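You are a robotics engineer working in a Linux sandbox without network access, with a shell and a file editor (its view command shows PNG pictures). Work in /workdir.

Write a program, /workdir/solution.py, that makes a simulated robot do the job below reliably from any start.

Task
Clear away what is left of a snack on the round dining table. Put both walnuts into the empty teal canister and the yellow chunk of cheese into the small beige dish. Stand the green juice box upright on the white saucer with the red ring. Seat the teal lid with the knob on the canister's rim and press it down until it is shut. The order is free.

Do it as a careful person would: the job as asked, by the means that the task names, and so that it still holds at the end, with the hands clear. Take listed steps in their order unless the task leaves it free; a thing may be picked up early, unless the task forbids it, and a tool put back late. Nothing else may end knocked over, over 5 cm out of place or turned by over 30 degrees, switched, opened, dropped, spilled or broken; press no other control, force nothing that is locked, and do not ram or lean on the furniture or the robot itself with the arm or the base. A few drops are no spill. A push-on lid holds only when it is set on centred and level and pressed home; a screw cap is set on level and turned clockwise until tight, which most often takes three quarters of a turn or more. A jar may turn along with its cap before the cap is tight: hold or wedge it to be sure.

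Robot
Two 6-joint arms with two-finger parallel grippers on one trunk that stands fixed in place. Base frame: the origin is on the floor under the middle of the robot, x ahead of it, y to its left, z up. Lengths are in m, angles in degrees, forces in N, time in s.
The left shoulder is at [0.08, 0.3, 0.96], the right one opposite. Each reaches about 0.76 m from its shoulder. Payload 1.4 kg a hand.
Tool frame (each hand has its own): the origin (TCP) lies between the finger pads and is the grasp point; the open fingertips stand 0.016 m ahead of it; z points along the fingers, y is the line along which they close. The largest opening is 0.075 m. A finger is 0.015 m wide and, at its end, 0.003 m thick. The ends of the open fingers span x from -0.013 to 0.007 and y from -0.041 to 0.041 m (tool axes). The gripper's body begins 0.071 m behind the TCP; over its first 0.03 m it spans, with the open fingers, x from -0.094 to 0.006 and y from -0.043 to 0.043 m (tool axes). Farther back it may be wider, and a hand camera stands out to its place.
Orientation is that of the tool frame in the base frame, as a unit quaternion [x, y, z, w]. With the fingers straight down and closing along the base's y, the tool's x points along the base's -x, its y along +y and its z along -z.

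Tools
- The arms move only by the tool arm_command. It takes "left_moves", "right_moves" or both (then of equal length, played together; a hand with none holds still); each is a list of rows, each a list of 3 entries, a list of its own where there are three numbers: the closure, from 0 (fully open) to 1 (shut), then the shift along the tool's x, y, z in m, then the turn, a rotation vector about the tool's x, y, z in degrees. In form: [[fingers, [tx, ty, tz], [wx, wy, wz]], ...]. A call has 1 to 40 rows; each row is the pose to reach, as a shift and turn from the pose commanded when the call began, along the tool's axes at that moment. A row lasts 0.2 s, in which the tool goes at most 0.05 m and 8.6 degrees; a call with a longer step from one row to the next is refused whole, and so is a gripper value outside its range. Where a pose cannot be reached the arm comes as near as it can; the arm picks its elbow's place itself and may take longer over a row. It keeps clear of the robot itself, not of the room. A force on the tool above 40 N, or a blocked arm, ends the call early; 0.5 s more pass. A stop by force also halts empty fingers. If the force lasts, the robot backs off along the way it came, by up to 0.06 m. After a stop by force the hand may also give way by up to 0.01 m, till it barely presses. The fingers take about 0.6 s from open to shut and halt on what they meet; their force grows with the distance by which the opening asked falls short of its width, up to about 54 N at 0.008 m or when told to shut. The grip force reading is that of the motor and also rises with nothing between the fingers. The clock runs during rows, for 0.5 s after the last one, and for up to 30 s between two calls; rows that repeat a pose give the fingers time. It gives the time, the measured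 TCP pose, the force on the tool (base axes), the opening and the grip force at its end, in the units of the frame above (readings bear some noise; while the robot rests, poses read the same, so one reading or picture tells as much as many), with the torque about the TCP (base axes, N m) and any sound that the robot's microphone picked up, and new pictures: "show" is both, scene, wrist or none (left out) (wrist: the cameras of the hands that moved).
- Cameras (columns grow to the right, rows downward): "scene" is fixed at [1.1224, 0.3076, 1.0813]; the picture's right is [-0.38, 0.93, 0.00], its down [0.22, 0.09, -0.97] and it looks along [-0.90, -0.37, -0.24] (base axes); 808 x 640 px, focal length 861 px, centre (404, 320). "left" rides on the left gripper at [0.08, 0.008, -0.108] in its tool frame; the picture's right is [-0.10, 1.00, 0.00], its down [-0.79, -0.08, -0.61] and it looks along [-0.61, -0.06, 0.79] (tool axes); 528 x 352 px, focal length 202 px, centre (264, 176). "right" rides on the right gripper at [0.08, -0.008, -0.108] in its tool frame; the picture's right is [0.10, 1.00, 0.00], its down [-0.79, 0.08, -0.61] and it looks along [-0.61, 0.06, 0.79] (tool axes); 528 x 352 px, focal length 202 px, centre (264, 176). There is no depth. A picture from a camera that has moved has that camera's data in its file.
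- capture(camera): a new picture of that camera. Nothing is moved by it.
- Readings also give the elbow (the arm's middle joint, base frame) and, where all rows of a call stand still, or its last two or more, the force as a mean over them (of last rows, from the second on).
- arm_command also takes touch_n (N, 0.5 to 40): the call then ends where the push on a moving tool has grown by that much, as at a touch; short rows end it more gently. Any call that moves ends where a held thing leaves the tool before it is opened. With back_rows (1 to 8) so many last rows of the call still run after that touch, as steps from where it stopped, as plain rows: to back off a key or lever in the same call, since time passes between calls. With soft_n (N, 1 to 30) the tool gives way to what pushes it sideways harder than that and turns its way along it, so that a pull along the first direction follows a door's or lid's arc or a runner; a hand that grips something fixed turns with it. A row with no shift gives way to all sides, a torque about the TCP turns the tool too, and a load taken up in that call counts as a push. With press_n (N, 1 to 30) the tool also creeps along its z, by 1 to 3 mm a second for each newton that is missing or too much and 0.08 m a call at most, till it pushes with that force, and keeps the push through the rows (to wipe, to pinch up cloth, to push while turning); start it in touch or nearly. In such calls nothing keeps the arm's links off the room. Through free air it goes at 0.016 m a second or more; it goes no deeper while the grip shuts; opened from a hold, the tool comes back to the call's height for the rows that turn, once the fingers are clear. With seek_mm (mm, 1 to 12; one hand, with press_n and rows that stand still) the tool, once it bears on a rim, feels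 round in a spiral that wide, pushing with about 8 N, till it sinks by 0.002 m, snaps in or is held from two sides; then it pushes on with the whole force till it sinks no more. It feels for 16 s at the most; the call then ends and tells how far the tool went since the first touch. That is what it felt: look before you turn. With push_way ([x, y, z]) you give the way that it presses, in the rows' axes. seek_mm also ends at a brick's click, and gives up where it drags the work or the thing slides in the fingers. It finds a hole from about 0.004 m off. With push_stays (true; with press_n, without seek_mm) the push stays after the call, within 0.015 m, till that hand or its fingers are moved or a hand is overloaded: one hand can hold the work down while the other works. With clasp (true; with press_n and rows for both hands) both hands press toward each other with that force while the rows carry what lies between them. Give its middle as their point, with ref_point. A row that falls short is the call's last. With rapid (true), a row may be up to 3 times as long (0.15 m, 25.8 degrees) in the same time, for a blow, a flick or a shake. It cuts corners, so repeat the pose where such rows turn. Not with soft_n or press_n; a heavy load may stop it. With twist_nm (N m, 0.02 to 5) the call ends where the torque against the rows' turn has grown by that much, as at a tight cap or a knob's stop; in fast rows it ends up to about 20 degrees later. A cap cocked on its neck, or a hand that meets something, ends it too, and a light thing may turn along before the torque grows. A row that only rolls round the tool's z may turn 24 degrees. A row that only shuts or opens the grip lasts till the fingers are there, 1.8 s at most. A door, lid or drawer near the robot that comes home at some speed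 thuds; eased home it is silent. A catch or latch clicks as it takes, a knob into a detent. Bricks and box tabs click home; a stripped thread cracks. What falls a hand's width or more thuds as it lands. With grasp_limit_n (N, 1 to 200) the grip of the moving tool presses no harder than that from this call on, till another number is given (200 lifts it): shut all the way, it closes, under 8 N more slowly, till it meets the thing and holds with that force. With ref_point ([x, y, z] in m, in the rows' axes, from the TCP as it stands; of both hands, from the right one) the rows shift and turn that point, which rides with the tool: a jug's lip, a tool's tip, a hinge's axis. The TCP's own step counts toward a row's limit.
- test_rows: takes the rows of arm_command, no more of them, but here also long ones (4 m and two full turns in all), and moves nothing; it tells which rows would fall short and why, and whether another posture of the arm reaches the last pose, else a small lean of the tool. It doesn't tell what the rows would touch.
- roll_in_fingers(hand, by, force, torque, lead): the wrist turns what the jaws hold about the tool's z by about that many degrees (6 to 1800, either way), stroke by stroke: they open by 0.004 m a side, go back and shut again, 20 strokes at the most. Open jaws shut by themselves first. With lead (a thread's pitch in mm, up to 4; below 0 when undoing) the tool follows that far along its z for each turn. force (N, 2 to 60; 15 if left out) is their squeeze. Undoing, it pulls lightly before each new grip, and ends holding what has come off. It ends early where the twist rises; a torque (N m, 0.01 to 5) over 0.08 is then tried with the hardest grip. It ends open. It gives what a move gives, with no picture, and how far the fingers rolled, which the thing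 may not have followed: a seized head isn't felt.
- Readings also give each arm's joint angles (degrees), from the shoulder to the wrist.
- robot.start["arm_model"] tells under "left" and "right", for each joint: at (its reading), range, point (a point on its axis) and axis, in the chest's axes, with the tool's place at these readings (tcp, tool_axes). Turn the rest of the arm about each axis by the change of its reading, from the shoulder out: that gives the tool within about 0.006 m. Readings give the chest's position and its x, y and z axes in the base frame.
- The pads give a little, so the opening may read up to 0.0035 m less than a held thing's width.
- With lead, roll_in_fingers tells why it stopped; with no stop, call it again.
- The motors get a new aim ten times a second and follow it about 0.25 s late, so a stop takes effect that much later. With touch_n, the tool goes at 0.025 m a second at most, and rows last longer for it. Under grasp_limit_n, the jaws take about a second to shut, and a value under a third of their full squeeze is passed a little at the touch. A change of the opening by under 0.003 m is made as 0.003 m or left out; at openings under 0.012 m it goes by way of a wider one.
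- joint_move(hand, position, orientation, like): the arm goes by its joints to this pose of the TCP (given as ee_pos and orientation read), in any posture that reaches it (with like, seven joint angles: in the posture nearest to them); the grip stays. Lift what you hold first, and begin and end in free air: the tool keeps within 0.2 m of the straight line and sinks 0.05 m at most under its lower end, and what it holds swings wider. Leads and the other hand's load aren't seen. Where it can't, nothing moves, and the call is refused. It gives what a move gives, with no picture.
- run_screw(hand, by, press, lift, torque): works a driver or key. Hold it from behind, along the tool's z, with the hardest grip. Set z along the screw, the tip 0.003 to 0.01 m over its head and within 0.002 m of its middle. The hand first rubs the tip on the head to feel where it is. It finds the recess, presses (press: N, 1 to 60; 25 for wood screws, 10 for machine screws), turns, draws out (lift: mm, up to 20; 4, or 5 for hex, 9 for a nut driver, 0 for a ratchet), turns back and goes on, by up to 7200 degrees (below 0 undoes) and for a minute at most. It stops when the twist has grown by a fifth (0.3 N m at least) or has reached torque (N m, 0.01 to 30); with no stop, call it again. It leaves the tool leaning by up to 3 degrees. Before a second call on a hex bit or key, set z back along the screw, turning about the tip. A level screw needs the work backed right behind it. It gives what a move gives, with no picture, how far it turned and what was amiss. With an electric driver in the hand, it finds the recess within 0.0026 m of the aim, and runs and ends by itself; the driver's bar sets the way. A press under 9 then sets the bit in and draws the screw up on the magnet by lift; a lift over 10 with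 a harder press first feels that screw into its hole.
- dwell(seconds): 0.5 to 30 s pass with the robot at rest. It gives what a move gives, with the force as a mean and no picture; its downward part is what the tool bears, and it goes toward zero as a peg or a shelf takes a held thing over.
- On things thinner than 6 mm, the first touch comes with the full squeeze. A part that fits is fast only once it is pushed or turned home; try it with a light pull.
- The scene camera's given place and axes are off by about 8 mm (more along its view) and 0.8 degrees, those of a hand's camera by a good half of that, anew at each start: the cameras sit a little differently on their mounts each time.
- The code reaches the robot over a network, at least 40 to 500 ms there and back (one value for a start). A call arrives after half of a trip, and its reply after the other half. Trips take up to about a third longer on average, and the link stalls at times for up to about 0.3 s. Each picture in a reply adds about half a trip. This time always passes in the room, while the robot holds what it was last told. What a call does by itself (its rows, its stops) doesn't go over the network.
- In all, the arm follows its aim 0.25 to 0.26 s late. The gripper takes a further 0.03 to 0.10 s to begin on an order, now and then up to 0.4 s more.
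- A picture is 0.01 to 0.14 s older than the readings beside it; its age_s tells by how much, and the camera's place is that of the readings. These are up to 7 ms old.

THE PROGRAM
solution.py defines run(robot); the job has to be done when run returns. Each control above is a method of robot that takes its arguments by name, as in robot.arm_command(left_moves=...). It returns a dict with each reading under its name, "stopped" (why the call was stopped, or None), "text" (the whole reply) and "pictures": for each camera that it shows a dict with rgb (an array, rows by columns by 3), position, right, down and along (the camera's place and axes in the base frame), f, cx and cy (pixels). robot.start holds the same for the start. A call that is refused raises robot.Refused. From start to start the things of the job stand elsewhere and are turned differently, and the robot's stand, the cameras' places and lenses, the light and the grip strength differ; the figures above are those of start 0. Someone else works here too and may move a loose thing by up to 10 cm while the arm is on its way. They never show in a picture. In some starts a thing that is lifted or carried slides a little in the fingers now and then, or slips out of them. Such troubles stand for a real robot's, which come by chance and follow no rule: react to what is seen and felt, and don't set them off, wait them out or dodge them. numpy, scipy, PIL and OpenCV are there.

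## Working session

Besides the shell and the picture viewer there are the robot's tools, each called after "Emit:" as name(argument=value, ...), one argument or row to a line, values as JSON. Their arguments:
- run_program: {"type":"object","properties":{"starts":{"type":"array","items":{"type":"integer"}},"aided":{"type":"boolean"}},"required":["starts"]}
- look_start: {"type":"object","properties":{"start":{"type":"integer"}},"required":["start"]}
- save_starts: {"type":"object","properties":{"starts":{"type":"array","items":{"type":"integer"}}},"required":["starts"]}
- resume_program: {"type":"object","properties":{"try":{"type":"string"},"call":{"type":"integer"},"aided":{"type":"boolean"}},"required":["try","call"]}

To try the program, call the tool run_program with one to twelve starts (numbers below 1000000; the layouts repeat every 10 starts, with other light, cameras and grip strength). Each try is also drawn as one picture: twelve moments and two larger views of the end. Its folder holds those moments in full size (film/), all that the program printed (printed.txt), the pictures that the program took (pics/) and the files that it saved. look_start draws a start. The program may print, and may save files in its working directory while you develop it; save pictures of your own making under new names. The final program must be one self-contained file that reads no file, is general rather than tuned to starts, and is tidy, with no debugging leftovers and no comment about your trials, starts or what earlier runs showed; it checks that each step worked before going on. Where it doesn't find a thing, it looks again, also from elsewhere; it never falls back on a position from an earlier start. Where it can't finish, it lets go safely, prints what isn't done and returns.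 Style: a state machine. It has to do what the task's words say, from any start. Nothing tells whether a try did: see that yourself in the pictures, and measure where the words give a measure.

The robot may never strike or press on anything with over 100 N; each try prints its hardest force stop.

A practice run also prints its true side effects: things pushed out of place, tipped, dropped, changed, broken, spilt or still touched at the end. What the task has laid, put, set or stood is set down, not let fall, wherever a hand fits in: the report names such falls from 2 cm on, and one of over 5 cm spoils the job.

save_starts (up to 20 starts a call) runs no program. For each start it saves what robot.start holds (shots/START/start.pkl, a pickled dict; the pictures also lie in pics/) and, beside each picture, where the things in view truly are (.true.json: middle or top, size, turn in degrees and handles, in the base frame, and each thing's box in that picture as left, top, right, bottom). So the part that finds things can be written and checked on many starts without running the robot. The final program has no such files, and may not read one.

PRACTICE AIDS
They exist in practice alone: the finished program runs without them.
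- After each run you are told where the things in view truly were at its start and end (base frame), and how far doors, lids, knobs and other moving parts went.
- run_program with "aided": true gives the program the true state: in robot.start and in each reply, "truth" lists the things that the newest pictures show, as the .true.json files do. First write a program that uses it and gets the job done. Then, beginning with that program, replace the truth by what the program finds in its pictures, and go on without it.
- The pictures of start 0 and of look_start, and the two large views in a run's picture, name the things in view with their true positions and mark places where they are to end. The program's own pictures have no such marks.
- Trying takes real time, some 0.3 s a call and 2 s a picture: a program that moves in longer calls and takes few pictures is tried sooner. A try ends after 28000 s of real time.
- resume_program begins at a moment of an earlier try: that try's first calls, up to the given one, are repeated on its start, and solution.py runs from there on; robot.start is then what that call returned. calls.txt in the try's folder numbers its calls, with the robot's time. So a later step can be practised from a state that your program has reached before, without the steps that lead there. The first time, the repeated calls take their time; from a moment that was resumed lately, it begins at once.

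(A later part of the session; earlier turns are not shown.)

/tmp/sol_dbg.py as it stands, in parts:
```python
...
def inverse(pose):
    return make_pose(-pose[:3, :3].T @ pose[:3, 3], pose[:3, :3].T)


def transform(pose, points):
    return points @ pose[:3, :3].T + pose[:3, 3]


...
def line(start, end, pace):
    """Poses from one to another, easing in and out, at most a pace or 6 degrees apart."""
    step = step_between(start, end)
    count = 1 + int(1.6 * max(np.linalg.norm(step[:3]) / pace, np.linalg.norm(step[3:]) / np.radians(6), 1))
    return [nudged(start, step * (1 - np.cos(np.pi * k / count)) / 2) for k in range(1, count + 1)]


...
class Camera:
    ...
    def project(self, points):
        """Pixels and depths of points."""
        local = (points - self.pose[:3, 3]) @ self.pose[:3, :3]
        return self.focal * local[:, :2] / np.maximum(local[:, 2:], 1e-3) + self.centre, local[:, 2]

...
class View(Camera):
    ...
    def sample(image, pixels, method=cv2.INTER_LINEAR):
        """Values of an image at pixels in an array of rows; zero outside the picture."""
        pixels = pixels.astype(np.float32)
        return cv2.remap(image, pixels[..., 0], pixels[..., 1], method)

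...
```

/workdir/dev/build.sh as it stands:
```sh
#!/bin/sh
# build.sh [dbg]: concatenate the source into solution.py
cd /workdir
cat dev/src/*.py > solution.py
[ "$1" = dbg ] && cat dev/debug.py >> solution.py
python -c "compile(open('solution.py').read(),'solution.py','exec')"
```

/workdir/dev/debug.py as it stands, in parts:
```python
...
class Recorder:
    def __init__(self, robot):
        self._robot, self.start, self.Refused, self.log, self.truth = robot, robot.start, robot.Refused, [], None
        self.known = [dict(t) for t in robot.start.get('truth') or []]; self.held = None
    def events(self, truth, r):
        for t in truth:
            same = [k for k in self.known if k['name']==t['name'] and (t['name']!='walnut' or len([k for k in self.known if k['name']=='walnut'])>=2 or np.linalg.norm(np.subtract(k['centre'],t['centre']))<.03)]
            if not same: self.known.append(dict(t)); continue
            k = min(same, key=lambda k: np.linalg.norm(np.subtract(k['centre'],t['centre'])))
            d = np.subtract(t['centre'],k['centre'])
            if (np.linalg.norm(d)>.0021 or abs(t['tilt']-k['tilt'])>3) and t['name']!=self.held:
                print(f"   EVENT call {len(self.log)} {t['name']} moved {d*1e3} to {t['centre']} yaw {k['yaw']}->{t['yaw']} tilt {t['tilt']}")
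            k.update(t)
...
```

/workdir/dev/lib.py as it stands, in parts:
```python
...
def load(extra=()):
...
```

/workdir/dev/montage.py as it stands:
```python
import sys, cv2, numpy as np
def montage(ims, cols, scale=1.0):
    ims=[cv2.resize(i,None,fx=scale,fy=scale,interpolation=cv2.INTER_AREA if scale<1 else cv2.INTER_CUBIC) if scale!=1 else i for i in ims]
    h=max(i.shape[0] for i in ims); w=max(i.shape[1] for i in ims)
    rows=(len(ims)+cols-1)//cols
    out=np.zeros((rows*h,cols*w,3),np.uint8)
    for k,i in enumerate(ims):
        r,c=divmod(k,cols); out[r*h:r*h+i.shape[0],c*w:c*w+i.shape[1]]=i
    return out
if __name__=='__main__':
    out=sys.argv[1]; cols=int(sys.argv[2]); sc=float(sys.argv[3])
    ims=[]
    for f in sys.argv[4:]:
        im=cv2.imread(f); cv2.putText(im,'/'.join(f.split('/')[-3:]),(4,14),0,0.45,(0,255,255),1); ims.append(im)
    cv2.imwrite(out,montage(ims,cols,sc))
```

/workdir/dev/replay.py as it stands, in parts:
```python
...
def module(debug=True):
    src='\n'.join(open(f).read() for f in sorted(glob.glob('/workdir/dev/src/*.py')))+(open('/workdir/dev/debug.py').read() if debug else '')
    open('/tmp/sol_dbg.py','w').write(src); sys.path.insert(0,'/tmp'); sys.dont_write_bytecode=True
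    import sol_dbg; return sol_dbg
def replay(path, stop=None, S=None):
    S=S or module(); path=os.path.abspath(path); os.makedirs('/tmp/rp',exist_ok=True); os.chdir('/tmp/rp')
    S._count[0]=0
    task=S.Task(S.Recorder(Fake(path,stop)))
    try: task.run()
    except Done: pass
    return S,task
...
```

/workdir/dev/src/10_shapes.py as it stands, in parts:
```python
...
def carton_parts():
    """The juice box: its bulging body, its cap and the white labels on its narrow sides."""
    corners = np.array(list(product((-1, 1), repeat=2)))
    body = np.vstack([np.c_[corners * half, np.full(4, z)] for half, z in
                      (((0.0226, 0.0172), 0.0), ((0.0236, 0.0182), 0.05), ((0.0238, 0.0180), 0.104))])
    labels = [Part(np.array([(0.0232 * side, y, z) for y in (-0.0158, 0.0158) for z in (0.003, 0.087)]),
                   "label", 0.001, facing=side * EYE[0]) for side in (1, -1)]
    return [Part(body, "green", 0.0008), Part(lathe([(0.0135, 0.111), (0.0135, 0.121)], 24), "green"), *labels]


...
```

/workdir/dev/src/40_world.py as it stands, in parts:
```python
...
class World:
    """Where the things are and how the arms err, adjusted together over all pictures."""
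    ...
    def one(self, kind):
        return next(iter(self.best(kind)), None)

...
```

```bash
cd /workdir; sed -i "s/        for t in truth:\$/        for t in [t for t in truth if t['size'][0]>.029]:/" dev/debug.py; sed -i "s/self.known = \[dict(t) for t in robot.start.get('truth') or \[\]\]/self.known = [dict(t) for t in robot.start.get('truth') or [] if t['size'][0]>.029]/" dev/debug.py
python - <<'E'
import cv2, numpy as np
ims=[cv2.imread(f'/tmp/rp/o0{k}.jpg')[0:560,330:730] for k in (15,16,17,19)]
cv2.imwrite('/tmp/m.png',np.hstack(ims))
E
```

```text
(no output)
```

View /tmp/m.png

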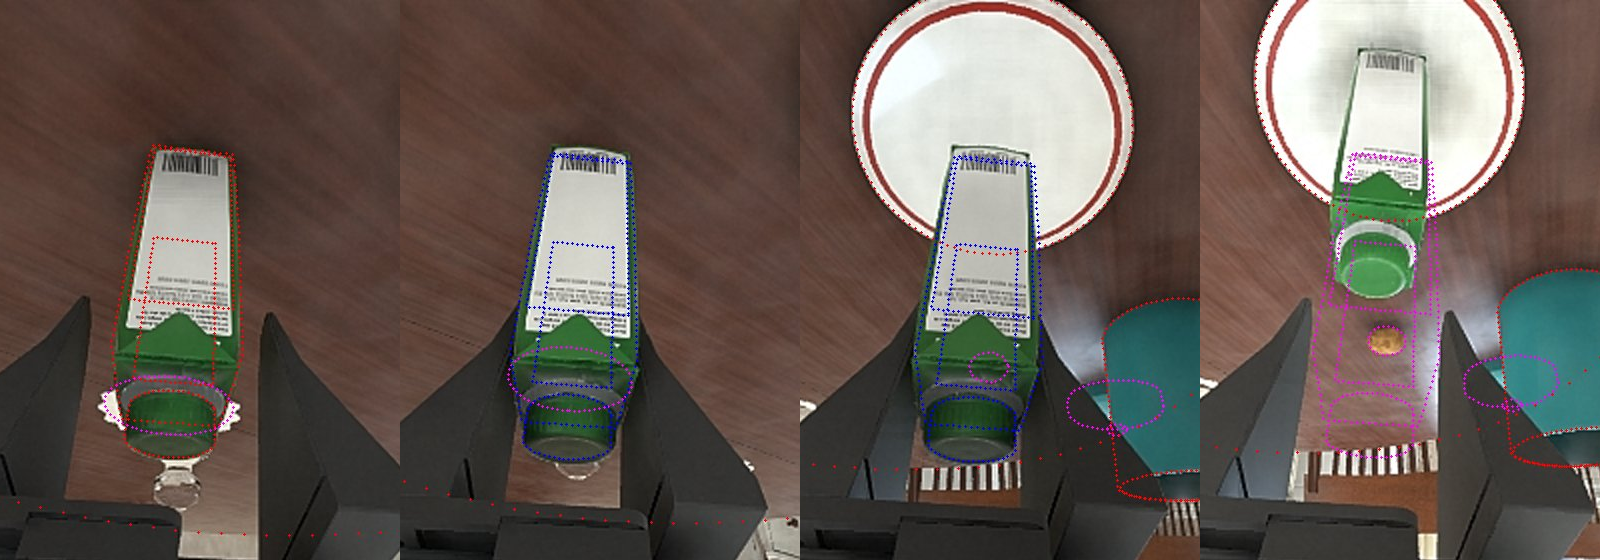

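```bash
cd /workdir; cat > /tmp/a.py <<'E'
import sys; sys.path.insert(0,'/workdir/dev')
import replay, numpy as np, cv2
S=replay.module(); views=[]
old=S.World.observe
def obs(self,shot,view,*a):
    r=old(self,shot,view,*a); j=self.one(S.JUICE)
    if not a and j: views.append((view,j.pose.copy(),shot))
    return r
S.World.observe=obs
S,task=replay.replay(sys.argv[1],53,S)
out=[]
for view,pose,shot in views[-2:]+views[7:14]:
    for ax,half,w in ((0,.0232,.024),(1,.018,.028)):
        s=np.sign((S.inverse(pose)@view.pose)[ax,3]); cam=(S.inverse(pose)@view.pose)[:3,3]
        if abs(cam[ax])-half<0.45*np.linalg.norm(cam-[0,0,.06]) and shot not in [v[2] for v in views[-2:]] or abs(cam[ax])<.05: continue
        u,z=np.meshgrid(np.arange(-w,w,.0004),np.arange(.125,-.005,-.0004))
        P=np.zeros(u.shape+(3,)); P[...,ax]=s*half; P[...,1-ax]=u; P[...,2]=z
        px=view.project(S.transform(pose,P.reshape(-1,3)))[0].reshape(u.shape+(2,))
        im=view.sample(view.rgb,px).clip(0,255).astype(np.uint8)[...,::-1].copy()
        for zz in range(0,130,10): cv2.line(im,(0,int((125-zz)/.4)),(6,int((125-zz)/.4)),(0,0,255),1)
        out.append(im)
cv2.imwrite('/tmp/m.png',np.hstack(out[:10]))
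E
python /tmp/a.py runs/009_start8 >/dev/null; cp /tmp/m.png /tmp/m1.png; python /tmp/a.py runs/009_start13 >/dev/null; python -c "
import cv2,numpy as np
a,b=cv2.imread('/tmp/m1.png'),cv2.imread('/tmp/m.png'); print(a.shape,b.shape); cv2.imwrite('/tmp/m.png',np.hstack([a[:,:700],b[:,:700]]))"
```

```text
(325, 720, 3) (325, 480, 3)
```

View /tmp/m.png

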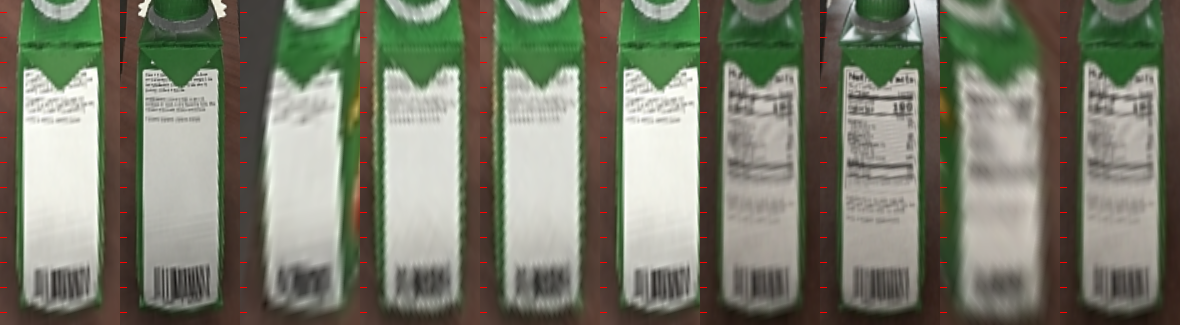

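```bash
cd /workdir; sed -i 's/for z in (0.003, 0.087)/for z in (0.002, 0.098)/' dev/src/10_shapes.py; python dev/replay.py runs/009_start8 64 | grep held | cut -c1-200;  python dev/replay.py runs/009_start13 62 | grep held | cut -c1-200; dev/build.sh dbg
```

```text
   held fit d [-5.1 -0.3  4.5] [0.2 0.1 0.1] lean 0.6 z 26.9 gap 35.8 juice box(9.1,-7.3,-1°) [([0.769, 0.887], 0)]
   held same d [0. 0. 0.] [0. 0. 0.] lean 4.7 z 45.6 gap 35.8 juice box(9.1,0.9,-1°) [([0.785, 0.907], 5)]
   held fit d [-5.9 -0.9  1.9] [ 0.7 -0.   0.7] lean 0.6 z 26.1 gap 36.0 juice box(1.9,9.5,-0°) [([0.768, 0.886], 0)]
   held fit d [0.7 0.1 3.2] [-0.1 -0.1 -0.5] lean 5.5 z 41.9 gap 35.6 juice box(-0.8,10.7,-0°) [([0.782, 0.903], 5)]
   held same d [0. 0. 0.] [0. 0. 0.] lean 16.3 z 40.0 gap 35.6 juice box(0.4,10.4,-0°) [([0.774, 0.9], 16)]
```

Emit:
run_program(
  starts=[8,13,20,21],
  aided=true,
)

```text
start 8: the program ran to its end; ended at 550 s after 286 calls; force stops 0; side effects: canister was pushed out of place; picture: runs/010_start8/film.png
truly, at the start (base frame, m): walnut middle [0.329, 0.047, 0.755], turned 36.0 degrees; canister middle [0.466, 0.162, 0.807], turned -149.0 degrees; walnut middle [0.598, 0.062, 0.754], turned 138.0 degrees; cheese chunk middle [0.391, -0.333, 0.76], turned 148.0 degrees; nut dish middle [0.327, -0.204, 0.755], turned 158.0 degrees; juice box middle [0.464, -0.221, 0.799], turned -6.0 degrees; saucer middle [0.409, -0.064, 0.749], turned -23.0 degrees; lid middle [0.464, -0.221, 0.856], turned -6.0 degrees; lid middle [0.593, 0.246, 0.762], turned -45.0 degrees; starched lace doily middle [0.688, -0.245, 0.741], turned -53.0 degrees; crystal paperweight middle [0.701, -0.235, 0.782], turned -52.0 degrees
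truly, at the end (base frame, m): canister middle [0.399, 0.179, 0.807], turned -135.0 degrees; cheese chunk middle [0.327, -0.205, 0.77], turned -166.0 degrees; nut dish middle [0.327, -0.204, 0.755], turned 157.0 degrees; juice box middle [0.407, -0.066, 0.803], turned 30.0 degrees; saucer middle [0.409, -0.064, 0.749], turned -23.0 degrees; lid middle [0.399, 0.179, 0.883], turned -30.0 degrees
-148.0 tilt 180
   EVENT call 277 walnut moved [-45. -35.   0.] to [0.368, 0.171, 0.759] yaw -148.0->-33.0 tilt 76
      follow 27 err [-3.8 -1.2 -3.6] 1.1° F [-3.8 -0.1 -1.8]
   EVENT call 278 walnut moved [45. 35.  0.] to [0.413, 0.206, 0.759] yaw -33.0->-148.0 tilt 180
   EVENT call 278 walnut moved [-45. -35.   0.] to [0.368, 0.171, 0.759] yaw -148.0->-33.0 tilt 76
   EVENT call 279 walnut moved [45. 35.  0.] to [0.413, 0.206, 0.759] yaw -33.0->-148.0 tilt 180
   EVENT call 279 walnut moved [-45. -35.   0.] to [0.368, 0.171, 0.759] yaw -148.0->-33.0 tilt 76
   o078 right wob [-0.1  0.   0.5] saucer(3.6,-3.8) dish(2.1,-4.2) doily(-3.4,-5.1) juice box(3.2,-4.8,-1°) cheese(2.1,-3.5,-1°) doily(233.2,170.9)
   EVENT call 280 walnut moved [45. 35.  0.] to [0.413, 0.206, 0.759] yaw -33.0->-148.0 tilt 180
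   EVENT call 280 walnut moved [-45. -35.   0.] to [0.368, 0.171, 0.759] yaw -148.0->-33.0 tilt 76
      follow 21 err [-0.2 -1.7 -0.2] 0.2° F [-3.2 -1.8 -1.9]
   EVENT call 281 walnut moved [45. 35.  0.] to [0.413, 0.206, 0.759] yaw -33.0->-148.0 tilt 180
   EVENT call 281 walnut moved [-45. -35.   0.] to [0.368, 0.171, 0.759] yaw -148.0->-33.0 tilt 76
   EVENT call 282 walnut moved [45. 35.  0.] to [0.413, 0.206, 0.759] yaw -33.0->-148.0 tilt 180
   EVENT call 282 walnut moved [-45. -35.   0.] to [0.368, 0.171, 0.759] yaw -148.0->-33.0 tilt 76
   o079 right wob [-0.2 -0.4  0.2] saucer(3.6,-3.8) doily(-3.4,-5.2) juice box(3.2,-4.8,-1°) doily(232.9,170.7)
   EVENT call 283 walnut moved [45. 35.  0.] to [0.413, 0.206, 0.759] yaw -33.0->-148.0 tilt 180
   EVENT call 283 walnut moved [-45. -35.   0.] to [0.368, 0.171, 0.759] yaw -148.0->-33.0 tilt 76
      follow 16 err [-0.2  0.1  0.7] 0.1° F [2.4 0.6 0. ]
   EVENT call 284 walnut moved [45. 35.  0.] to [0.413, 0.206, 0.759] yaw -33.0->-148.0 tilt 180
   EVENT call 284 walnut moved [-45. -35.   0.] to [0.368, 0.171, 0.759] yaw -148.0->-33.0 tilt 76
   EVENT call 285 walnut moved [45. 35.  0.] to [0.413, 0.206, 0.759] yaw -33.0->-148.0 tilt 180
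   EVENT call 285 walnut moved [-45. -35.   0.] to [0.368, 0.171, 0.759] yaw -148.0->-33.0 tilt 76
   o080 right wob [-0.1  0.9 -0.5] doily(-3.2,-5.3) doily(233.2,170.5)
== choose (call 285)
== finish (call 285)
   EVENT call 286 walnut moved [45. 35.  0.] to [0.413, 0.206, 0.759] yaw -33.0->-148.0 tilt 180
   EVENT call 286 walnut moved [-45. -35.   0.] to [0.368, 0.171, 0.759] yaw -148.0->-33.0 tilt 76
      follow 16 err [-0.6  0.7 -1. ] 0.5° F [-2.2  2.6 -3.8]

start 13: the program ran to its end; ended at 403 s after 247 calls; force stops 0; side effects: none; picture: runs/010_start13/film.png
truly, at the start (base frame, m): walnut middle [0.353, 0.151, 0.755], turned -111.0 degrees; canister middle [0.459, 0.216, 0.807], turned -136.0 degrees; walnut middle [0.642, 0.027, 0.754], turned 70.0 degrees; cheese chunk middle [0.415, -0.351, 0.76], turned 77.0 degrees; nut dish middle [0.333, -0.146, 0.755], turned -136.0 degrees; juice box middle [0.426, -0.206, 0.799], turned -119.0 degrees; saucer middle [0.396, 0.042, 0.749], turned -45.0 degrees; lid middle [0.426, -0.206, 0.856], turned -119.0 degrees; lid middle [0.593, 0.317, 0.762], turned -45.0 degrees; starched lace doily middle [0.688, -0.175, 0.741], turned -53.0 degrees; crystal paperweight middle [0.701, -0.165, 0.782], turned -52.0 degrees
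truly, at the end (base frame, m): canister middle [0.461, 0.215, 0.807], turned -136.0 degrees; cheese chunk middle [0.333, -0.146, 0.77], turned 30.0 degrees; nut dish middle [0.333, -0.146, 0.755], turned -136.0 degrees; juice box middle [0.388, 0.037, 0.803], turned -135.0 degrees; saucer middle [0.396, 0.042, 0.749], turned -45.0 degrees; lid middle [0.461, 0.215, 0.883], turned -44.0 degrees
0.3 120.6]
   EVENT call 239 walnut moved [ 51. -19.   0.] to [0.482, 0.195, 0.759] yaw 38.0->-152.0 tilt 83
   EVENT call 239 walnut moved [-51.  19.   0.] to [0.431, 0.214, 0.759] yaw -152.0->38.0 tilt 139
pressed 28 [-6.2  2.  26.4] [-0.5 -3.2 -0.3]
   EVENT call 240 walnut moved [ 52. -19.   0.] to [0.483, 0.195, 0.759] yaw 38.0->-152.0 tilt 83
   EVENT call 240 walnut moved [-52.  19.   0.] to [0.431, 0.214, 0.759] yaw -152.0->38.0 tilt 138
   EVENT call 241 walnut moved [ 52. -19.   0.] to [0.483, 0.195, 0.759] yaw 38.0->-152.0 tilt 83
   EVENT call 241 walnut moved [-52.  19.   0.] to [0.431, 0.214, 0.759] yaw -152.0->38.0 tilt 138
   held same d [0. 0. 0.] [0. 0. 0.] lean 3.3 z 116.7 gap 20.5 lid(-3.2,1.4) [([0.86, 0.905], 1)]
   o067 left wob [0.5 0.7 3.1] canister(-6.3,3.5) saucer(-5.1,2.4) doily@0.680,-0.170 juice box(-4.3,1.2,-0°) doily@0.912,0.010
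lid [  4.9  -1.4 120.1]
   EVENT call 242 walnut moved [ 52. -20.   0.] to [0.483, 0.194, 0.759] yaw 38.0->-152.0 tilt 84
   EVENT call 242 walnut moved [-51.  20.   1.] to [0.432, 0.214, 0.76] yaw -152.0->38.0 tilt 137
   EVENT call 243 walnut moved [ 51. -19.  -1.] to [0.483, 0.195, 0.759] yaw 38.0->-152.0 tilt 83
   EVENT call 243 walnut moved [-51.  19.   0.] to [0.432, 0.214, 0.759] yaw -152.0->38.0 tilt 139
   EVENT call 243 lid moved [-3.  1. -1.] to [0.46, 0.215, 0.883] yaw -45.0->-44.0 tilt 1
   EVENT call 244 walnut moved [ 51. -19.   0.] to [0.483, 0.195, 0.759] yaw 38.0->-152.0 tilt 83
   EVENT call 244 walnut moved [-51.  19.   0.] to [0.432, 0.214, 0.759] yaw -152.0->38.0 tilt 139
      follow 5 err [-0.9  0.3 -2.8] 0.3° F [ 0.   0.4 -2.5]
== check (call 244)
   EVENT call 245 walnut moved [ 51. -19.   0.] to [0.483, 0.195, 0.759] yaw 38.0->-152.0 tilt 83
   EVENT call 245 walnut moved [-51.  19.   0.] to [0.432, 0.214, 0.759] yaw -152.0->38.0 tilt 139
   EVENT call 246 walnut moved [ 51. -19.   0.] to [0.483, 0.195, 0.759] yaw 38.0->-152.0 tilt 83
   EVENT call 246 walnut moved [-51.  19.   0.] to [0.432, 0.214, 0.759] yaw -152.0->38.0 tilt 139
   o068 left wob [ 0.3  0.7 -0.8] canister(-6.8,3.3) saucer(-4.7,2.3) doily@0.680,-0.170 juice box(-3.9,1.1,-0°) doily@0.913,0.010 lid(-4.5,2.6)
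== choose (call 246)
== finish (call 246)
   EVENT call 247 walnut moved [ 51. -19.   0.] to [0.483, 0.195, 0.759] yaw 38.0->-152.0 tilt 83
   EVENT call 247 walnut moved [-51.  19.   0.] to [0.432, 0.214, 0.759] yaw -152.0->38.0 tilt 139
      follow 20 err [-1.2 -0.5 -1.2] 0.4° F [-1.1 -2.1 -2.1]

start 20: the program ran to its end; ended at 342 s after 219 calls; force stops 0; side effects: none; picture: runs/010_start20/film.png
truly, at the start (base frame, m): walnut middle [0.424, 0.069, 0.755], turned 145.0 degrees; canister middle [0.477, 0.161, 0.807], turned 44.0 degrees; walnut middle [0.631, -0.086, 0.754], turned -94.0 degrees; cheese chunk middle [0.496, -0.252, 0.76], turned -5.0 degrees; nut dish middle [0.426, -0.303, 0.755], turned -101.0 degrees; juice box middle [0.389, -0.199, 0.799], turned 165.0 degrees; saucer middle [0.367, -0.039, 0.749], turned 59.0 degrees; lid middle [0.389, -0.199, 0.856], turned 165.0 degrees; lid middle [0.593, 0.246, 0.762], turned -45.0 degrees; starched lace doily middle [0.688, -0.245, 0.741], turned -53.0 degrees; crystal paperweight middle [0.701, -0.235, 0.782], turned -52.0 degrees
truly, at the end (base frame, m): canister middle [0.455, 0.171, 0.807], turned 33.0 degrees; cheese chunk middle [0.426, -0.304, 0.77], turned 2.0 degrees; nut dish middle [0.426, -0.303, 0.755], turned -101.0 degrees; juice box middle [0.363, -0.043, 0.803], turned -133.0 degrees; saucer middle [0.367, -0.039, 0.749], turned 59.0 degrees; lid middle [0.455, 0.171, 0.883], turned -56.0 degrees
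 -0.7 120.9]
   EVENT call 211 walnut moved [ 9. 28.  7.] to [0.494, 0.169, 0.766] yaw 46.0->-174.0 tilt 44
   EVENT call 211 canister moved [14. -3.  8.] to [0.492, 0.158, 0.816] yaw 44.0->44.0 tilt 12
   EVENT call 211 walnut moved [ 17. -26.  -5.] to [0.511, 0.143, 0.761] yaw -174.0->38.0 tilt 92
   EVENT call 212 walnut moved [-42.  56.  -2.] to [0.469, 0.199, 0.759] yaw 38.0->-163.0 tilt 84
   EVENT call 212 canister moved [-37.  13.  -9.] to [0.455, 0.171, 0.807] yaw 44.0->33.0 tilt 0
   EVENT call 212 walnut moved [-30. -16.   0.] to [0.439, 0.183, 0.759] yaw -163.0->166.0 tilt 8
   EVENT call 212 lid moved [-52.  16.  -7.] to [0.455, 0.171, 0.883] yaw -46.0->-56.0 tilt 0
   EVENT call 213 walnut moved [30. 16.  0.] to [0.469, 0.199, 0.759] yaw 166.0->-163.0 tilt 83
   EVENT call 213 walnut moved [-33. -28.   0.] to [0.436, 0.171, 0.759] yaw -163.0->165.0 tilt 31
      follow 5 err [-1.2  0.4 -0.6] 0.2° F [-1.1  1.6 -2.7]
== check (call 213)
   EVENT call 214 walnut moved [33. 28.  0.] to [0.469, 0.199, 0.759] yaw 165.0->-163.0 tilt 83
   EVENT call 214 walnut moved [-34. -32.  -1.] to [0.435, 0.167, 0.758] yaw -163.0->164.0 tilt 46
   EVENT call 215 walnut moved [34. 32.  1.] to [0.469, 0.199, 0.759] yaw 164.0->-163.0 tilt 83
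   EVENT call 215 walnut moved [-34. -32.  -1.] to [0.435, 0.167, 0.758] yaw -163.0->164.0 tilt 46
   o054 left wob [ 0.2  0.2 -0.2] doily@0.682,-0.249 doily@0.911,-0.085
   EVENT call 216 walnut moved [34. 32.  1.] to [0.469, 0.199, 0.759] yaw 164.0->-163.0 tilt 83
   EVENT call 216 walnut moved [-34. -32.  -1.] to [0.435, 0.167, 0.758] yaw -163.0->164.0 tilt 46
      follow 13 err [ 1.  -0.5  1.8] 0.5° F [0.5 0.2 3.1]
   EVENT call 217 walnut moved [34. 32.  1.] to [0.469, 0.199, 0.759] yaw 164.0->-163.0 tilt 83
   EVENT call 217 walnut moved [-34. -32.  -1.] to [0.435, 0.167, 0.758] yaw -163.0->164.0 tilt 46
   EVENT call 218 walnut moved [34. 32.  1.] to [0.469, 0.199, 0.759] yaw 164.0->-163.0 tilt 83
   EVENT call 218 walnut moved [-34. -32.  -1.] to [0.435, 0.167, 0.758] yaw -163.0->164.0 tilt 46
   o055 left wob [-0.1  0.1  0.5] saucer(-2.0,-4.1) dish(-6.9,-6.9) juice box(-2.0,-5.2,-3°) cheese(-7.1,-6.2,-1°) lid(4.9,-6.5)
== choose (call 218)
== finish (call 218)
   EVENT call 219 walnut moved [34. 32.  1.] to [0.469, 0.199, 0.759] yaw 164.0->-163.0 tilt 83
   EVENT call 219 walnut moved [-34. -32.  -1.] to [0.435, 0.167, 0.758] yaw -163.0->164.0 tilt 46
      follow 20 err [-0.8 -0.5  0.4] 0.3° F [-1.2 -2.8 -1.8]

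start 21: the program ran to its end; ended at 538 s after 313 calls; force stops 0; side effects: none; picture: runs/010_start21/film.png
truly, at the start (base frame, m): walnut middle [0.377, 0.122, 0.755], turned 51.0 degrees; canister middle [0.57, 0.154, 0.807], turned 51.0 degrees; walnut middle [0.598, 0.028, 0.754], turned -54.0 degrees; cheese chunk middle [0.469, -0.381, 0.76], turned -115.0 degrees; nut dish middle [0.416, -0.302, 0.755], turned -92.0 degrees; juice box middle [0.411, -0.149, 0.799], turned -50.0 degrees; saucer middle [0.475, -0.02, 0.749], turned 115.0 degrees; lid middle [0.411, -0.149, 0.856], turned -50.0 degrees; lid middle [0.628, 0.281, 0.762], turned -45.0 degrees; starched lace doily middle [0.723, -0.21, 0.741], turned -53.0 degrees; crystal paperweight middle [0.736, -0.2, 0.782], turned -52.0 degrees
truly, at the end (base frame, m): canister middle [0.533, 0.165, 0.807], turned 43.0 degrees; cheese chunk middle [0.417, -0.302, 0.77], turned -90.0 degrees; nut dish middle [0.416, -0.302, 0.755], turned -92.0 degrees; juice box middle [0.469, -0.016, 0.803], turned -29.0 degrees; saucer middle [0.475, -0.02, 0.749], turned 115.0 degrees; lid middle [0.533, 0.165, 0.883], turned -53.0 degrees
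 -96.0->-50.0 tilt 180
   EVENT call 304 walnut moved [32.  6. -1.] to [0.555, 0.18, 0.758] yaw -50.0->-96.0 tilt 46
      follow 27 err [-3.  -1.6 -2.7] 0.9° F [-2.8 -0.3 -0.2]
   EVENT call 305 walnut moved [-32.  -6.   1.] to [0.523, 0.174, 0.759] yaw -96.0->-50.0 tilt 180
   EVENT call 305 walnut moved [32.  6. -1.] to [0.555, 0.18, 0.758] yaw -50.0->-96.0 tilt 46
   EVENT call 306 walnut moved [-32.  -6.   1.] to [0.523, 0.174, 0.759] yaw -96.0->-50.0 tilt 180
   EVENT call 306 walnut moved [32.  6. -1.] to [0.555, 0.18, 0.758] yaw -50.0->-96.0 tilt 46
   o084 right wob [-0.9  0.6  0.3] saucer(0.9,-3.4) doily(-4.7,-4.5) juice box(1.5,-3.8,1°)
   EVENT call 307 walnut moved [-32.  -6.   1.] to [0.523, 0.174, 0.759] yaw -96.0->-50.0 tilt 180
   EVENT call 307 walnut moved [32.  6. -1.] to [0.555, 0.18, 0.758] yaw -50.0->-96.0 tilt 46
      follow 21 err [-0.4 -0.7 -0.1] 0.2° F [-3.8 -2.3 -2.2]
   EVENT call 308 walnut moved [-32.  -6.   1.] to [0.523, 0.174, 0.759] yaw -96.0->-50.0 tilt 180
   EVENT call 308 walnut moved [32.  6. -1.] to [0.555, 0.18, 0.758] yaw -50.0->-96.0 tilt 46
   EVENT call 309 walnut moved [-32.  -6.   1.] to [0.523, 0.174, 0.759] yaw -96.0->-50.0 tilt 180
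   EVENT call 309 walnut moved [32.  6. -1.] to [0.555, 0.18, 0.758] yaw -50.0->-96.0 tilt 46
   o085 right wob [ 0.2 -0.3  0. ] canister(2.1,-2.9) saucer(0.9,-3.3) doily(-4.7,-4.3) juice box(1.5,-3.7,1°) cheese(-0.9,-5.3,-1°)
   EVENT call 310 walnut moved [-32.  -6.   1.] to [0.523, 0.174, 0.759] yaw -96.0->-50.0 tilt 180
   EVENT call 310 walnut moved [32.  6. -1.] to [0.555, 0.18, 0.758] yaw -50.0->-96.0 tilt 46
      follow 16 err [-0.6 -0.3 -0.6] 0.2° F [2.6 0.5 0.3]
   EVENT call 311 walnut moved [-32.  -6.   1.] to [0.523, 0.174, 0.759] yaw -96.0->-50.0 tilt 180
   EVENT call 311 walnut moved [32.  6. -1.] to [0.555, 0.18, 0.758] yaw -50.0->-96.0 tilt 46
   EVENT call 312 walnut moved [-32.  -6.   1.] to [0.523, 0.174, 0.759] yaw -96.0->-50.0 tilt 180
   EVENT call 312 walnut moved [32.  6. -1.] to [0.555, 0.18, 0.758] yaw -50.0->-96.0 tilt 46
   o086 right wob [ 0.2  1.2 -0. ] saucer(0.9,-3.3) dish(0.2,-5.8) doily(-4.7,-4.3) juice box(1.4,-3.7,1°) cheese(-1.0,-5.3,-1°)
== choose (call 312)
== finish (call 312)
   EVENT call 313 walnut moved [-32.  -6.   1.] to [0.523, 0.174, 0.759] yaw -96.0->-50.0 tilt 180
   EVENT call 313 walnut moved [32.  6. -1.] to [0.555, 0.18, 0.758] yaw -50.0->-96.0 tilt 46
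      follow 16 err [ 0.8  0.6 -0.9] 0.5° F [-2.1  1.6 -1.5]
```

```bash
cd /workdir; for s in 13 20; do echo start $s; grep -v "EVENT.*walnut" runs/010_start$s/printed.txt | sed -n '/== press/,/== check/p' | cut -c1-420; done
```

```text
start 13
== press (call 229)
      follow 4 err [-0.5 -0.5  0. ] 0.3° F [-0.1  0.   1.4]
lid [ -0.3  -0.6 135. ]
   held same d [0. 0. 0.] [0. 0. 0.] lean 0.3 z 134.7 gap 20.5 lid(-4.5,2.1) [([0.875, 0.919], 0)]
   o064 left wob [0.6 1.2 0.7] canister(-5.4,2.5) saucer(-5.1,2.4) doily@0.680,-0.170 juice box(-4.3,1.3,-0°)
   text 233 ['heard: snap']
pressed 5 [2.3 0.  6.1] [-0.  -0.6 -0.2]
   held same d [0. 0. 0.] [0. 0. 0.] lean 0.6 z 119.8 gap 20.5 lid(-4.5,2.3) [([0.86, 0.906], 1)]
   o065 left wob [0.3 1.1 1. ] canister(-5.4,3.5) saucer(-5.1,2.4) doily@0.680,-0.169 juice box(-4.3,1.3,-0°)
lid [  1.3  -0.1 120.9]
pressed 15 [-1.8 -0.2 13.6] [-0.2 -1.6 -0.2]
   held same d [0. 0. 0.] [0. 0. 0.] lean 1.6 z 118.5 gap 20.5 lid(-3.8,2.2) [([0.86, 0.906], 1)]
   o066 left wob [0.2 1.  1.9] canister(-5.3,3.4) saucer(-5.1,2.4) doily@0.680,-0.169 juice box(-4.3,1.2,-0°)
lid [  2.4  -0.3 120.6]
pressed 28 [-6.2  2.  26.4] [-0.5 -3.2 -0.3]
   held same d [0. 0. 0.] [0. 0. 0.] lean 3.3 z 116.7 gap 20.5 lid(-3.2,1.4) [([0.86, 0.905], 1)]
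   o067 left wob [0.5 0.7 3.1] canister(-6.3,3.5) saucer(-5.1,2.4) doily@0.680,-0.170 juice box(-4.3,1.2,-0°) doily@0.912,0.010
lid [  4.9  -1.4 120.1]
   EVENT call 243 lid moved [-3.  1. -1.] to [0.46, 0.215, 0.883] yaw -45.0->-44.0 tilt 1
      follow 5 err [-0.9  0.3 -2.8] 0.3° F [ 0.   0.4 -2.5]
== check (call 244)
start 20
== press (call 198)
      follow 4 err [-0.6 -0.6  0.1] 0.3° F [-6.9  2.6 -2.2]
lid [ -0.6  -0.7 135.1]
   held same d [0. 0. 0.] [0. 0. 0.] lean 0.1 z 134.5 gap 20.5 lid(2.6,-7.7) [([0.874, 0.919], 0)]
   o050 left wob [0.7 0.7 0.7] canister(1.5,-6.6) saucer(-2.3,-4.6) doily@0.683,-0.249 juice box(-2.3,-3.9,-3°)
   text 202 ['heard: snap']
pressed 5 [ 4.  -0.9  6.7] [-0.1 -0.5 -0.2]
   held same d [0. 0. 0.] [0. 0. 0.] lean 0.6 z 120.8 gap 20.5 lid(2.5,-7.7) [([0.86, 0.906], 1)]
   o051 left wob [0.5 0.8 0.9] canister(1.6,-6.4) saucer(-2.2,-4.4) doily@0.682,-0.249 juice box(-2.4,-4.3,-3°)
lid [  1.7  -0.3 121.8]
pressed 15 [ 2.2  0.1 13.9] [-0.6 -1.9 -0.2]
   held same d [0. 0. 0.] [0. 0. 0.] lean 2.0 z 119.8 gap 20.5 lid(3.4,-7.8) [([0.861, 0.905], 0)]
   o052 left wob [0.6 1.  1.4] canister(1.6,-6.5) saucer(-2.2,-4.4) doily@0.682,-0.249
lid [  3.2  -0.6 121.3]
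pressed 28 [-6.9  2.3 25.2] [-1.3 -4.1 -0.2]
   held fit d [ 2.8 -0.  -1.3] [ 0.1  3.8 -0.1] lean 0.6 z 118.8 gap 20.5 lid(2.7,-7.9) [([0.861, 0.905], 0)]
   o053 left wob [0.3 0.8 1.9] canister(0.7,-6.5) saucer(-2.2,-4.4) doily@0.682,-0.249
lid [  2.6  -0.7 120.9]
   EVENT call 211 canister moved [14. -3.  8.] to [0.492, 0.158, 0.816] yaw 44.0->44.0 tilt 12
   EVENT call 212 canister moved [-37.  13.  -9.] to [0.455, 0.171, 0.807] yaw 44.0->33.0 tilt 0
   EVENT call 212 lid moved [-52.  16.  -7.] to [0.455, 0.171, 0.883] yaw -46.0->-56.0 tilt 0
      follow 5 err [-1.2  0.4 -0.6] 0.2° F [-1.1  1.6 -2.7]
== check (call 213)
```

```bash
cd /workdir; for s in 8 13 20 21; do echo start $s; grep -v "EVENT.*walnut" runs/010_start$s/printed.txt | grep -v "follow\|held\|   o0\|EVENT" | tr '\n' ' ' | sed 's/== //g; s/(call [0-9]*)//g; s/approach  grasp  carry  set_down/AGCS/g; s/  */ /g' | sed 's/press .*check/PRESS/' | cut -c1-1500; echo; done
```

```text
start 8
calibrate canister(5.2,-4.6) juice box(3.0,-5.8,-1°) lid(7.1,-6.3) saucer(2.9,-5.1) cheese(1.0,-7.3,-0°) walnut(3.0,-2.8,-2°) walnut(4.7,-3.2,62°) dish(1.6,-5.5) doily(-2.6,-4.7) choose juice box [ 46.7 -22.7] right yaw -7 tilt 18 cost 1.76 5.7s AGCS check choose cheese [ 39.2 -34.1] right yaw -32 tilt 10 cost 2.06 5.0s AGCS check choose walnut [33.1 4.5] left yaw 31 tilt 10 cost 2.26 4.5s AGCS text 115 ['heard: thud'] check choose walnut [60.3 5.9] left yaw 12 tilt 39 cost 2.64 1.5s AGCS check choose lid [60. 24.1] left yaw -15 tilt 25 cost 1.81 1.3s AGCS PRESS choose survey choose survey choose finish 

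start 13
calibrate canister(-6.2,3.8) juice box(-1.8,1.8,1°) lid(-6.3,3.9) saucer(-5.3,3.0) cheese(-1.4,-0.2,0°) walnut(-5.9,2.9,-1°) walnut(-3.2,4.4,-19°) dish(-3.9,0.8) doily(-9.3,3.1) choose juice box [ 42.4 -20.4] right yaw 62 tilt 18 cost 1.85 4.9s AGCS check choose survey choose survey choose cheese [ 41.3 -35.1] right yaw 77 tilt 10 cost 2.35 4.2s AGCS check choose walnut [63.9 3.3] left yaw -24 tilt 39 cost 3.00 3.4s AGCS check choose walnut [34.7 15.4] left yaw -67 tilt 10 cost 3.64 2.2s AGCS check choose lid [58.8 32. ] left yaw -15 tilt 18 cost 1.75 1.5s AGCS PRESS choose finish 

start 20
calibrate canister(-0.1,-4.9) juice box(-5.7,-5.3,-1°) lid(2.5,-7.3) saucer(-3.5,-3.9) cheese(-6.1,-6.7,-1°) walnut(-1.7,-5.6,-3°) walnut(-2.8,-8.3,-21°) dish(-7.4,-6.2) doily(-11.9,-5.8) doily(221.7,161.2) choose juice box [ 38.3 -20.4] right yaw -16 tilt 10 cost 1.79 3.8s AGCS check choose cheese [ 49. -26.] right yaw -5 tilt 10 cost 2.21 3.2s AGCS check choose walnut [42.2 6.2] left yaw -67 tilt 0 cost 5.18 2.6s AGCS text 116 ['heard: thud'] check choose walnut [62.8 -9.6] right yaw 46 tilt 32 cost 2.33 4.7s AGCS check choose walnut [49.9 0.5] left yaw -37 tilt 18 cost 2.46 1.9s AGCS check choose lid [59.6 23.6] left yaw -15 tilt 18 cost 1.81 1.3s AGCS PRESS choose finish 

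start 21
calibrate canister(3.8,-3.8) juice box(0.9,-4.7,0°) lid(5.6,-4.2) saucer(1.7,-4.2) cheese(-0.4,-8.0,0°) walnut(2.1,-2.1,3°) walnut(2.2,-6.2,-17°) dish(0.1,-6.4) doily(-4.2,-4.5) choose juice box [ 41.2 -15.4] left yaw -50 tilt 32 cost 1.94 5.5s AGCS check choose walnut [37.8 12.1] left yaw 53 tilt 10 cost 2.34 4.8s AGCS check choose cheese [ 46.6 -38.9] right yaw -25 tilt 18 cost 2.63 2.3s AGCS check choose walnut [59.9 2.3] right yaw 55 tilt 39 cost 3.90 4.2s AGCS check choose walnut [46.9 10.3] left yaw 28 tilt 39 cost 3.61 1.5s AGCS check choose lid [63. 27.9] left yaw -15 tilt 32 cost 1.94 1.4s AGCS PRESS choose survey choose survey choose finish 
```

```bash
cd /workdir; grep -v "EVENT.*walnut" runs/010_start13/printed.txt | sed -n '/== approach/,/== survey/p' | head -40 | cut -c1-220; python - <<'E'
import pickle
s,log=pickle.load(open('/workdir/runs/010_start13/log.pkl','rb'))
r=log[232][2]; print(r.keys()); print(r['text']); print([ (t['name'],t['size']) for t in r['truth']])
print(set(tuple(t['name'] for t in r['truth']) for n,k,r in log if r.get('truth')).__len__())
E
python dev/montage.py /tmp/m.png 3 0.45 runs/010_start13/o0{19,20,21,22,23,24}.jpg
```

```text
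== approach (call 45)
      follow 32 err [-0.9  1.4  2. ] 0.1° F [0.4 0.5 2. ]
   o014 right wob [ 0.4 -1.7  0.1] juice box(-1.3,2.2,1°) saucer(-5.3,3.3) walnut(-6.0,3.0,-1°) walnut(-2.9,5.0,-23°) dish(-3.6,0.9) doily(-8.7,3.9)
== grasp (call 49)
      follow 10 err [-0.3 -0.4 -0. ] 0.3° F [ 0.2 -0.7  1.5]
   o015 right wob [ 0.2 -1.4 -0.6] juice box(-1.2,2.6,1°) saucer(-5.3,3.5) dish(-3.5,1.1) doily(-8.6,4.1)
      follow 5 err [-1.  -0.7 -1.5] 0.2° F [ 1.   0.4 -4.8]
   held same d [0. 0. 0.] [0. 0. 0.] lean 0.3 z 28.3 gap 35.6 juice box(1.1,7.3,-1°) [([0.745, 0.863], 1)]
   o016 right wob [ 0.  -0.7 -0.2] saucer(-5.3,3.6) walnut(-6.1,3.3,-1°) dish(-3.5,1.2) doily(-8.4,4.3)
== carry (call 56)
      follow 22 err [1.2 0.3 2.5] 0.3° F [ 0.9  0.5 -1.4]
   held fit d [-1.2 -0.2  8. ] [-0.2 -0.  -0. ] lean 0.3 z 35.5 gap 35.6 juice box(0.7,9.0,0°) [([0.76, 0.878], 0)]
   o017 right wob [ 0.4  0.3 -0.1] canister(-6.5,4.3) saucer(-5.2,3.3) walnut(-6.0,3.2,-1°) walnut(-2.8,5.4,-23°)
== set_down (call 59)
      follow 2 err [ 0.1 -1.2 -3.2] 0.6° F [ 7.4  8.6 -1.7]
   held same d [0. 0. 0.] [0. 0. 0.] lean 0.6 z 28.9 gap 35.6 juice box(2.1,9.8,-0°) [([0.753, 0.872], 1)]
   o018 right wob [-0.1  0.2 -0.3] canister(-6.5,4.3) saucer(-5.2,3.2) walnut(-6.0,3.3,-1°) walnut(-2.7,5.7,-24°)
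      follow 1 err [-0.2 -0.9 -0.3] 0.3° F [-2.8 -1.8 -3.7]
      follow 6 err [ 2.2  2.9 14.1] 1.3° F [2.4 2.4 5.3]
      follow 9 err [-0.7 -1.9 -3.3] 0.6° F [ 0.6 -0.5 -2.2]
== check (call 66)
   o019 right wob [-0.5  0.3 -0.3] canister(-6.5,4.5) saucer(-5.2,3.3) walnut(-6.0,3.4,-0°) walnut(-2.6,5.9,-24°) doily(-8.2,4.5)
      follow 10 err [-0.4  0.1 -0.8] 0.5° F [4.4 3.3 0.5]
   o020 right wob [-0.3  0.6  0.4] saucer(-5.0,3.3) dish(-3.2,0.9) doily(-8.0,4.4)
      follow 11 err [-0.5  0.8  1.7] 0.1° F [-1.6 -2.3 -0.1]
   o021 right wob [-0.1  0.2  0.2] canister(-6.0,4.4) saucer(-4.9,3.3) dish(-3.1,0.9) doily@0.680,-0.171
      follow 18 err [ 1.6  3.4 -1. ] 0.5° F [-0.9 -0.5 -0.7]
   o022 right wob [-0.3  0.9  0.2] saucer(-4.9,3.3) walnut(-2.2,5.7,-23°) dish(-3.2,0.8) doily(-7.9,4.2)
      follow 11 err [1.4 1.6 0.3] 0.3° F [3.5 3.1 0.1]
   o023 right wob [-0.4 -0.7  0.3] saucer(-5.0,3.3) dish(-3.3,0.8) doily@0.680,-0.171
== choose (call 80)
== survey (call 80)
== approach (call 134)
      follow 12 err [ 0.9  0.  -0.8] 0.4° F [-2.5 -2.6 -1.9]
      follow 39 err [-0.9  1.9  0.1] 0.2° F [-0.8 -0.2  1.1]
   o040 right wob [ 0.2 -0.4 -0.3] cheese(-1.4,-0.1,-0°) doily(-3.3,-2.6)
== grasp (call 139)
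      follow 6 err [-0.6  0.5 -0.2] 0.2° F [-0.6  0.   2.2]
   o041 right wob [ 0.1 -0.7 -0.6] cheese(-1.1,0.2,0°) doily(-3.2,-2.6)
      follow 5 err [-0.6 -0.1  0.9] 0.2° F [ 0.1  0.  -2.5]
dict_keys(['stopped', 'text', 'time_s', 'left_ee_pos', 'left_orientation', 'left_force', 'left_mean force', 'left_wrist_torque', 'left_finger_gap', 'left_grasp_force', 'left_joint angles', 'left_elbow', 'right_ee_pos', 'right_orientation', 'right_force', 'right_mean force', 'right_wrist_torque', 'right_finger_gap', 'right_grasp_force', 'right_joint angles', 'right_elbow', "left joints allow a turn about the tool's z of", 'chest position', 'chest axes', 'heard', 'truth', 'pictures'])
time_s: 382.7
left_ee_pos: [0.4576, 0.2122, 0.907]
left_orientation: [0.109, 0.978, -0.019, 0.179]
left_force: [2.3, 0.0, 6.1]
left_mean force: [0.86, 0.3, 4.77]
left_wrist_torque: [-0.13, 0.12, 0.06]
left_finger_gap: 0.0205
left_grasp_force: 34.9
left_joint angles: [12.5, 21.7, 0.0, 95.2, 42.3, 90.0, -0.3]
left_elbow: [0.1749, 0.2739, 1.205]
right_ee_pos: [0.2616, -0.4817, 0.9939]
right_orientation: [0.349, 0.936, -0.034, 0.041]
right_force: [-0.4, -0.6, 0.2]
right_mean force: [-0.52, 0.38, -0.33]
right_wrist_torque: [0.02, -0.02, 0.01]
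right_finger_gap: 0.0421
right_grasp_force: 0.0
right_joint angles: [-40.8, 4.1, 0.0, 96.5, 73.6, 92.0, 0.0]
right_elbow: [0.0887, -0.3248, 1.2228]
left joints allow a turn about the tool's z of: [120.0, -120.0]
chest position: [-0.0, -0.0001, 0.9599]
chest axes: [[1.0, 0.0, 0.0001], [0.0, 1.0, 0.0], [-0.0001, 0.0, 1.0]]
heard: snap
[('walnut', [0.039, 0.032, 0.029]), ('canister', [0.106, 0.106, 0.135]), ('walnut', [0.038, 0.031, 0.028]), ('cheese chunk', [0.034, 0.03, 0.041]), ('nut dish', [0.072, 0.068, 0.031]), ('juice box', [0.048, 0.038, 0.118]), ('saucer', [0.136, 0.136, 0.018]), ('lid', [0.112, 0.112, 0.044]), ('lid', [0.027, 0.027, 0.011])]
16
```

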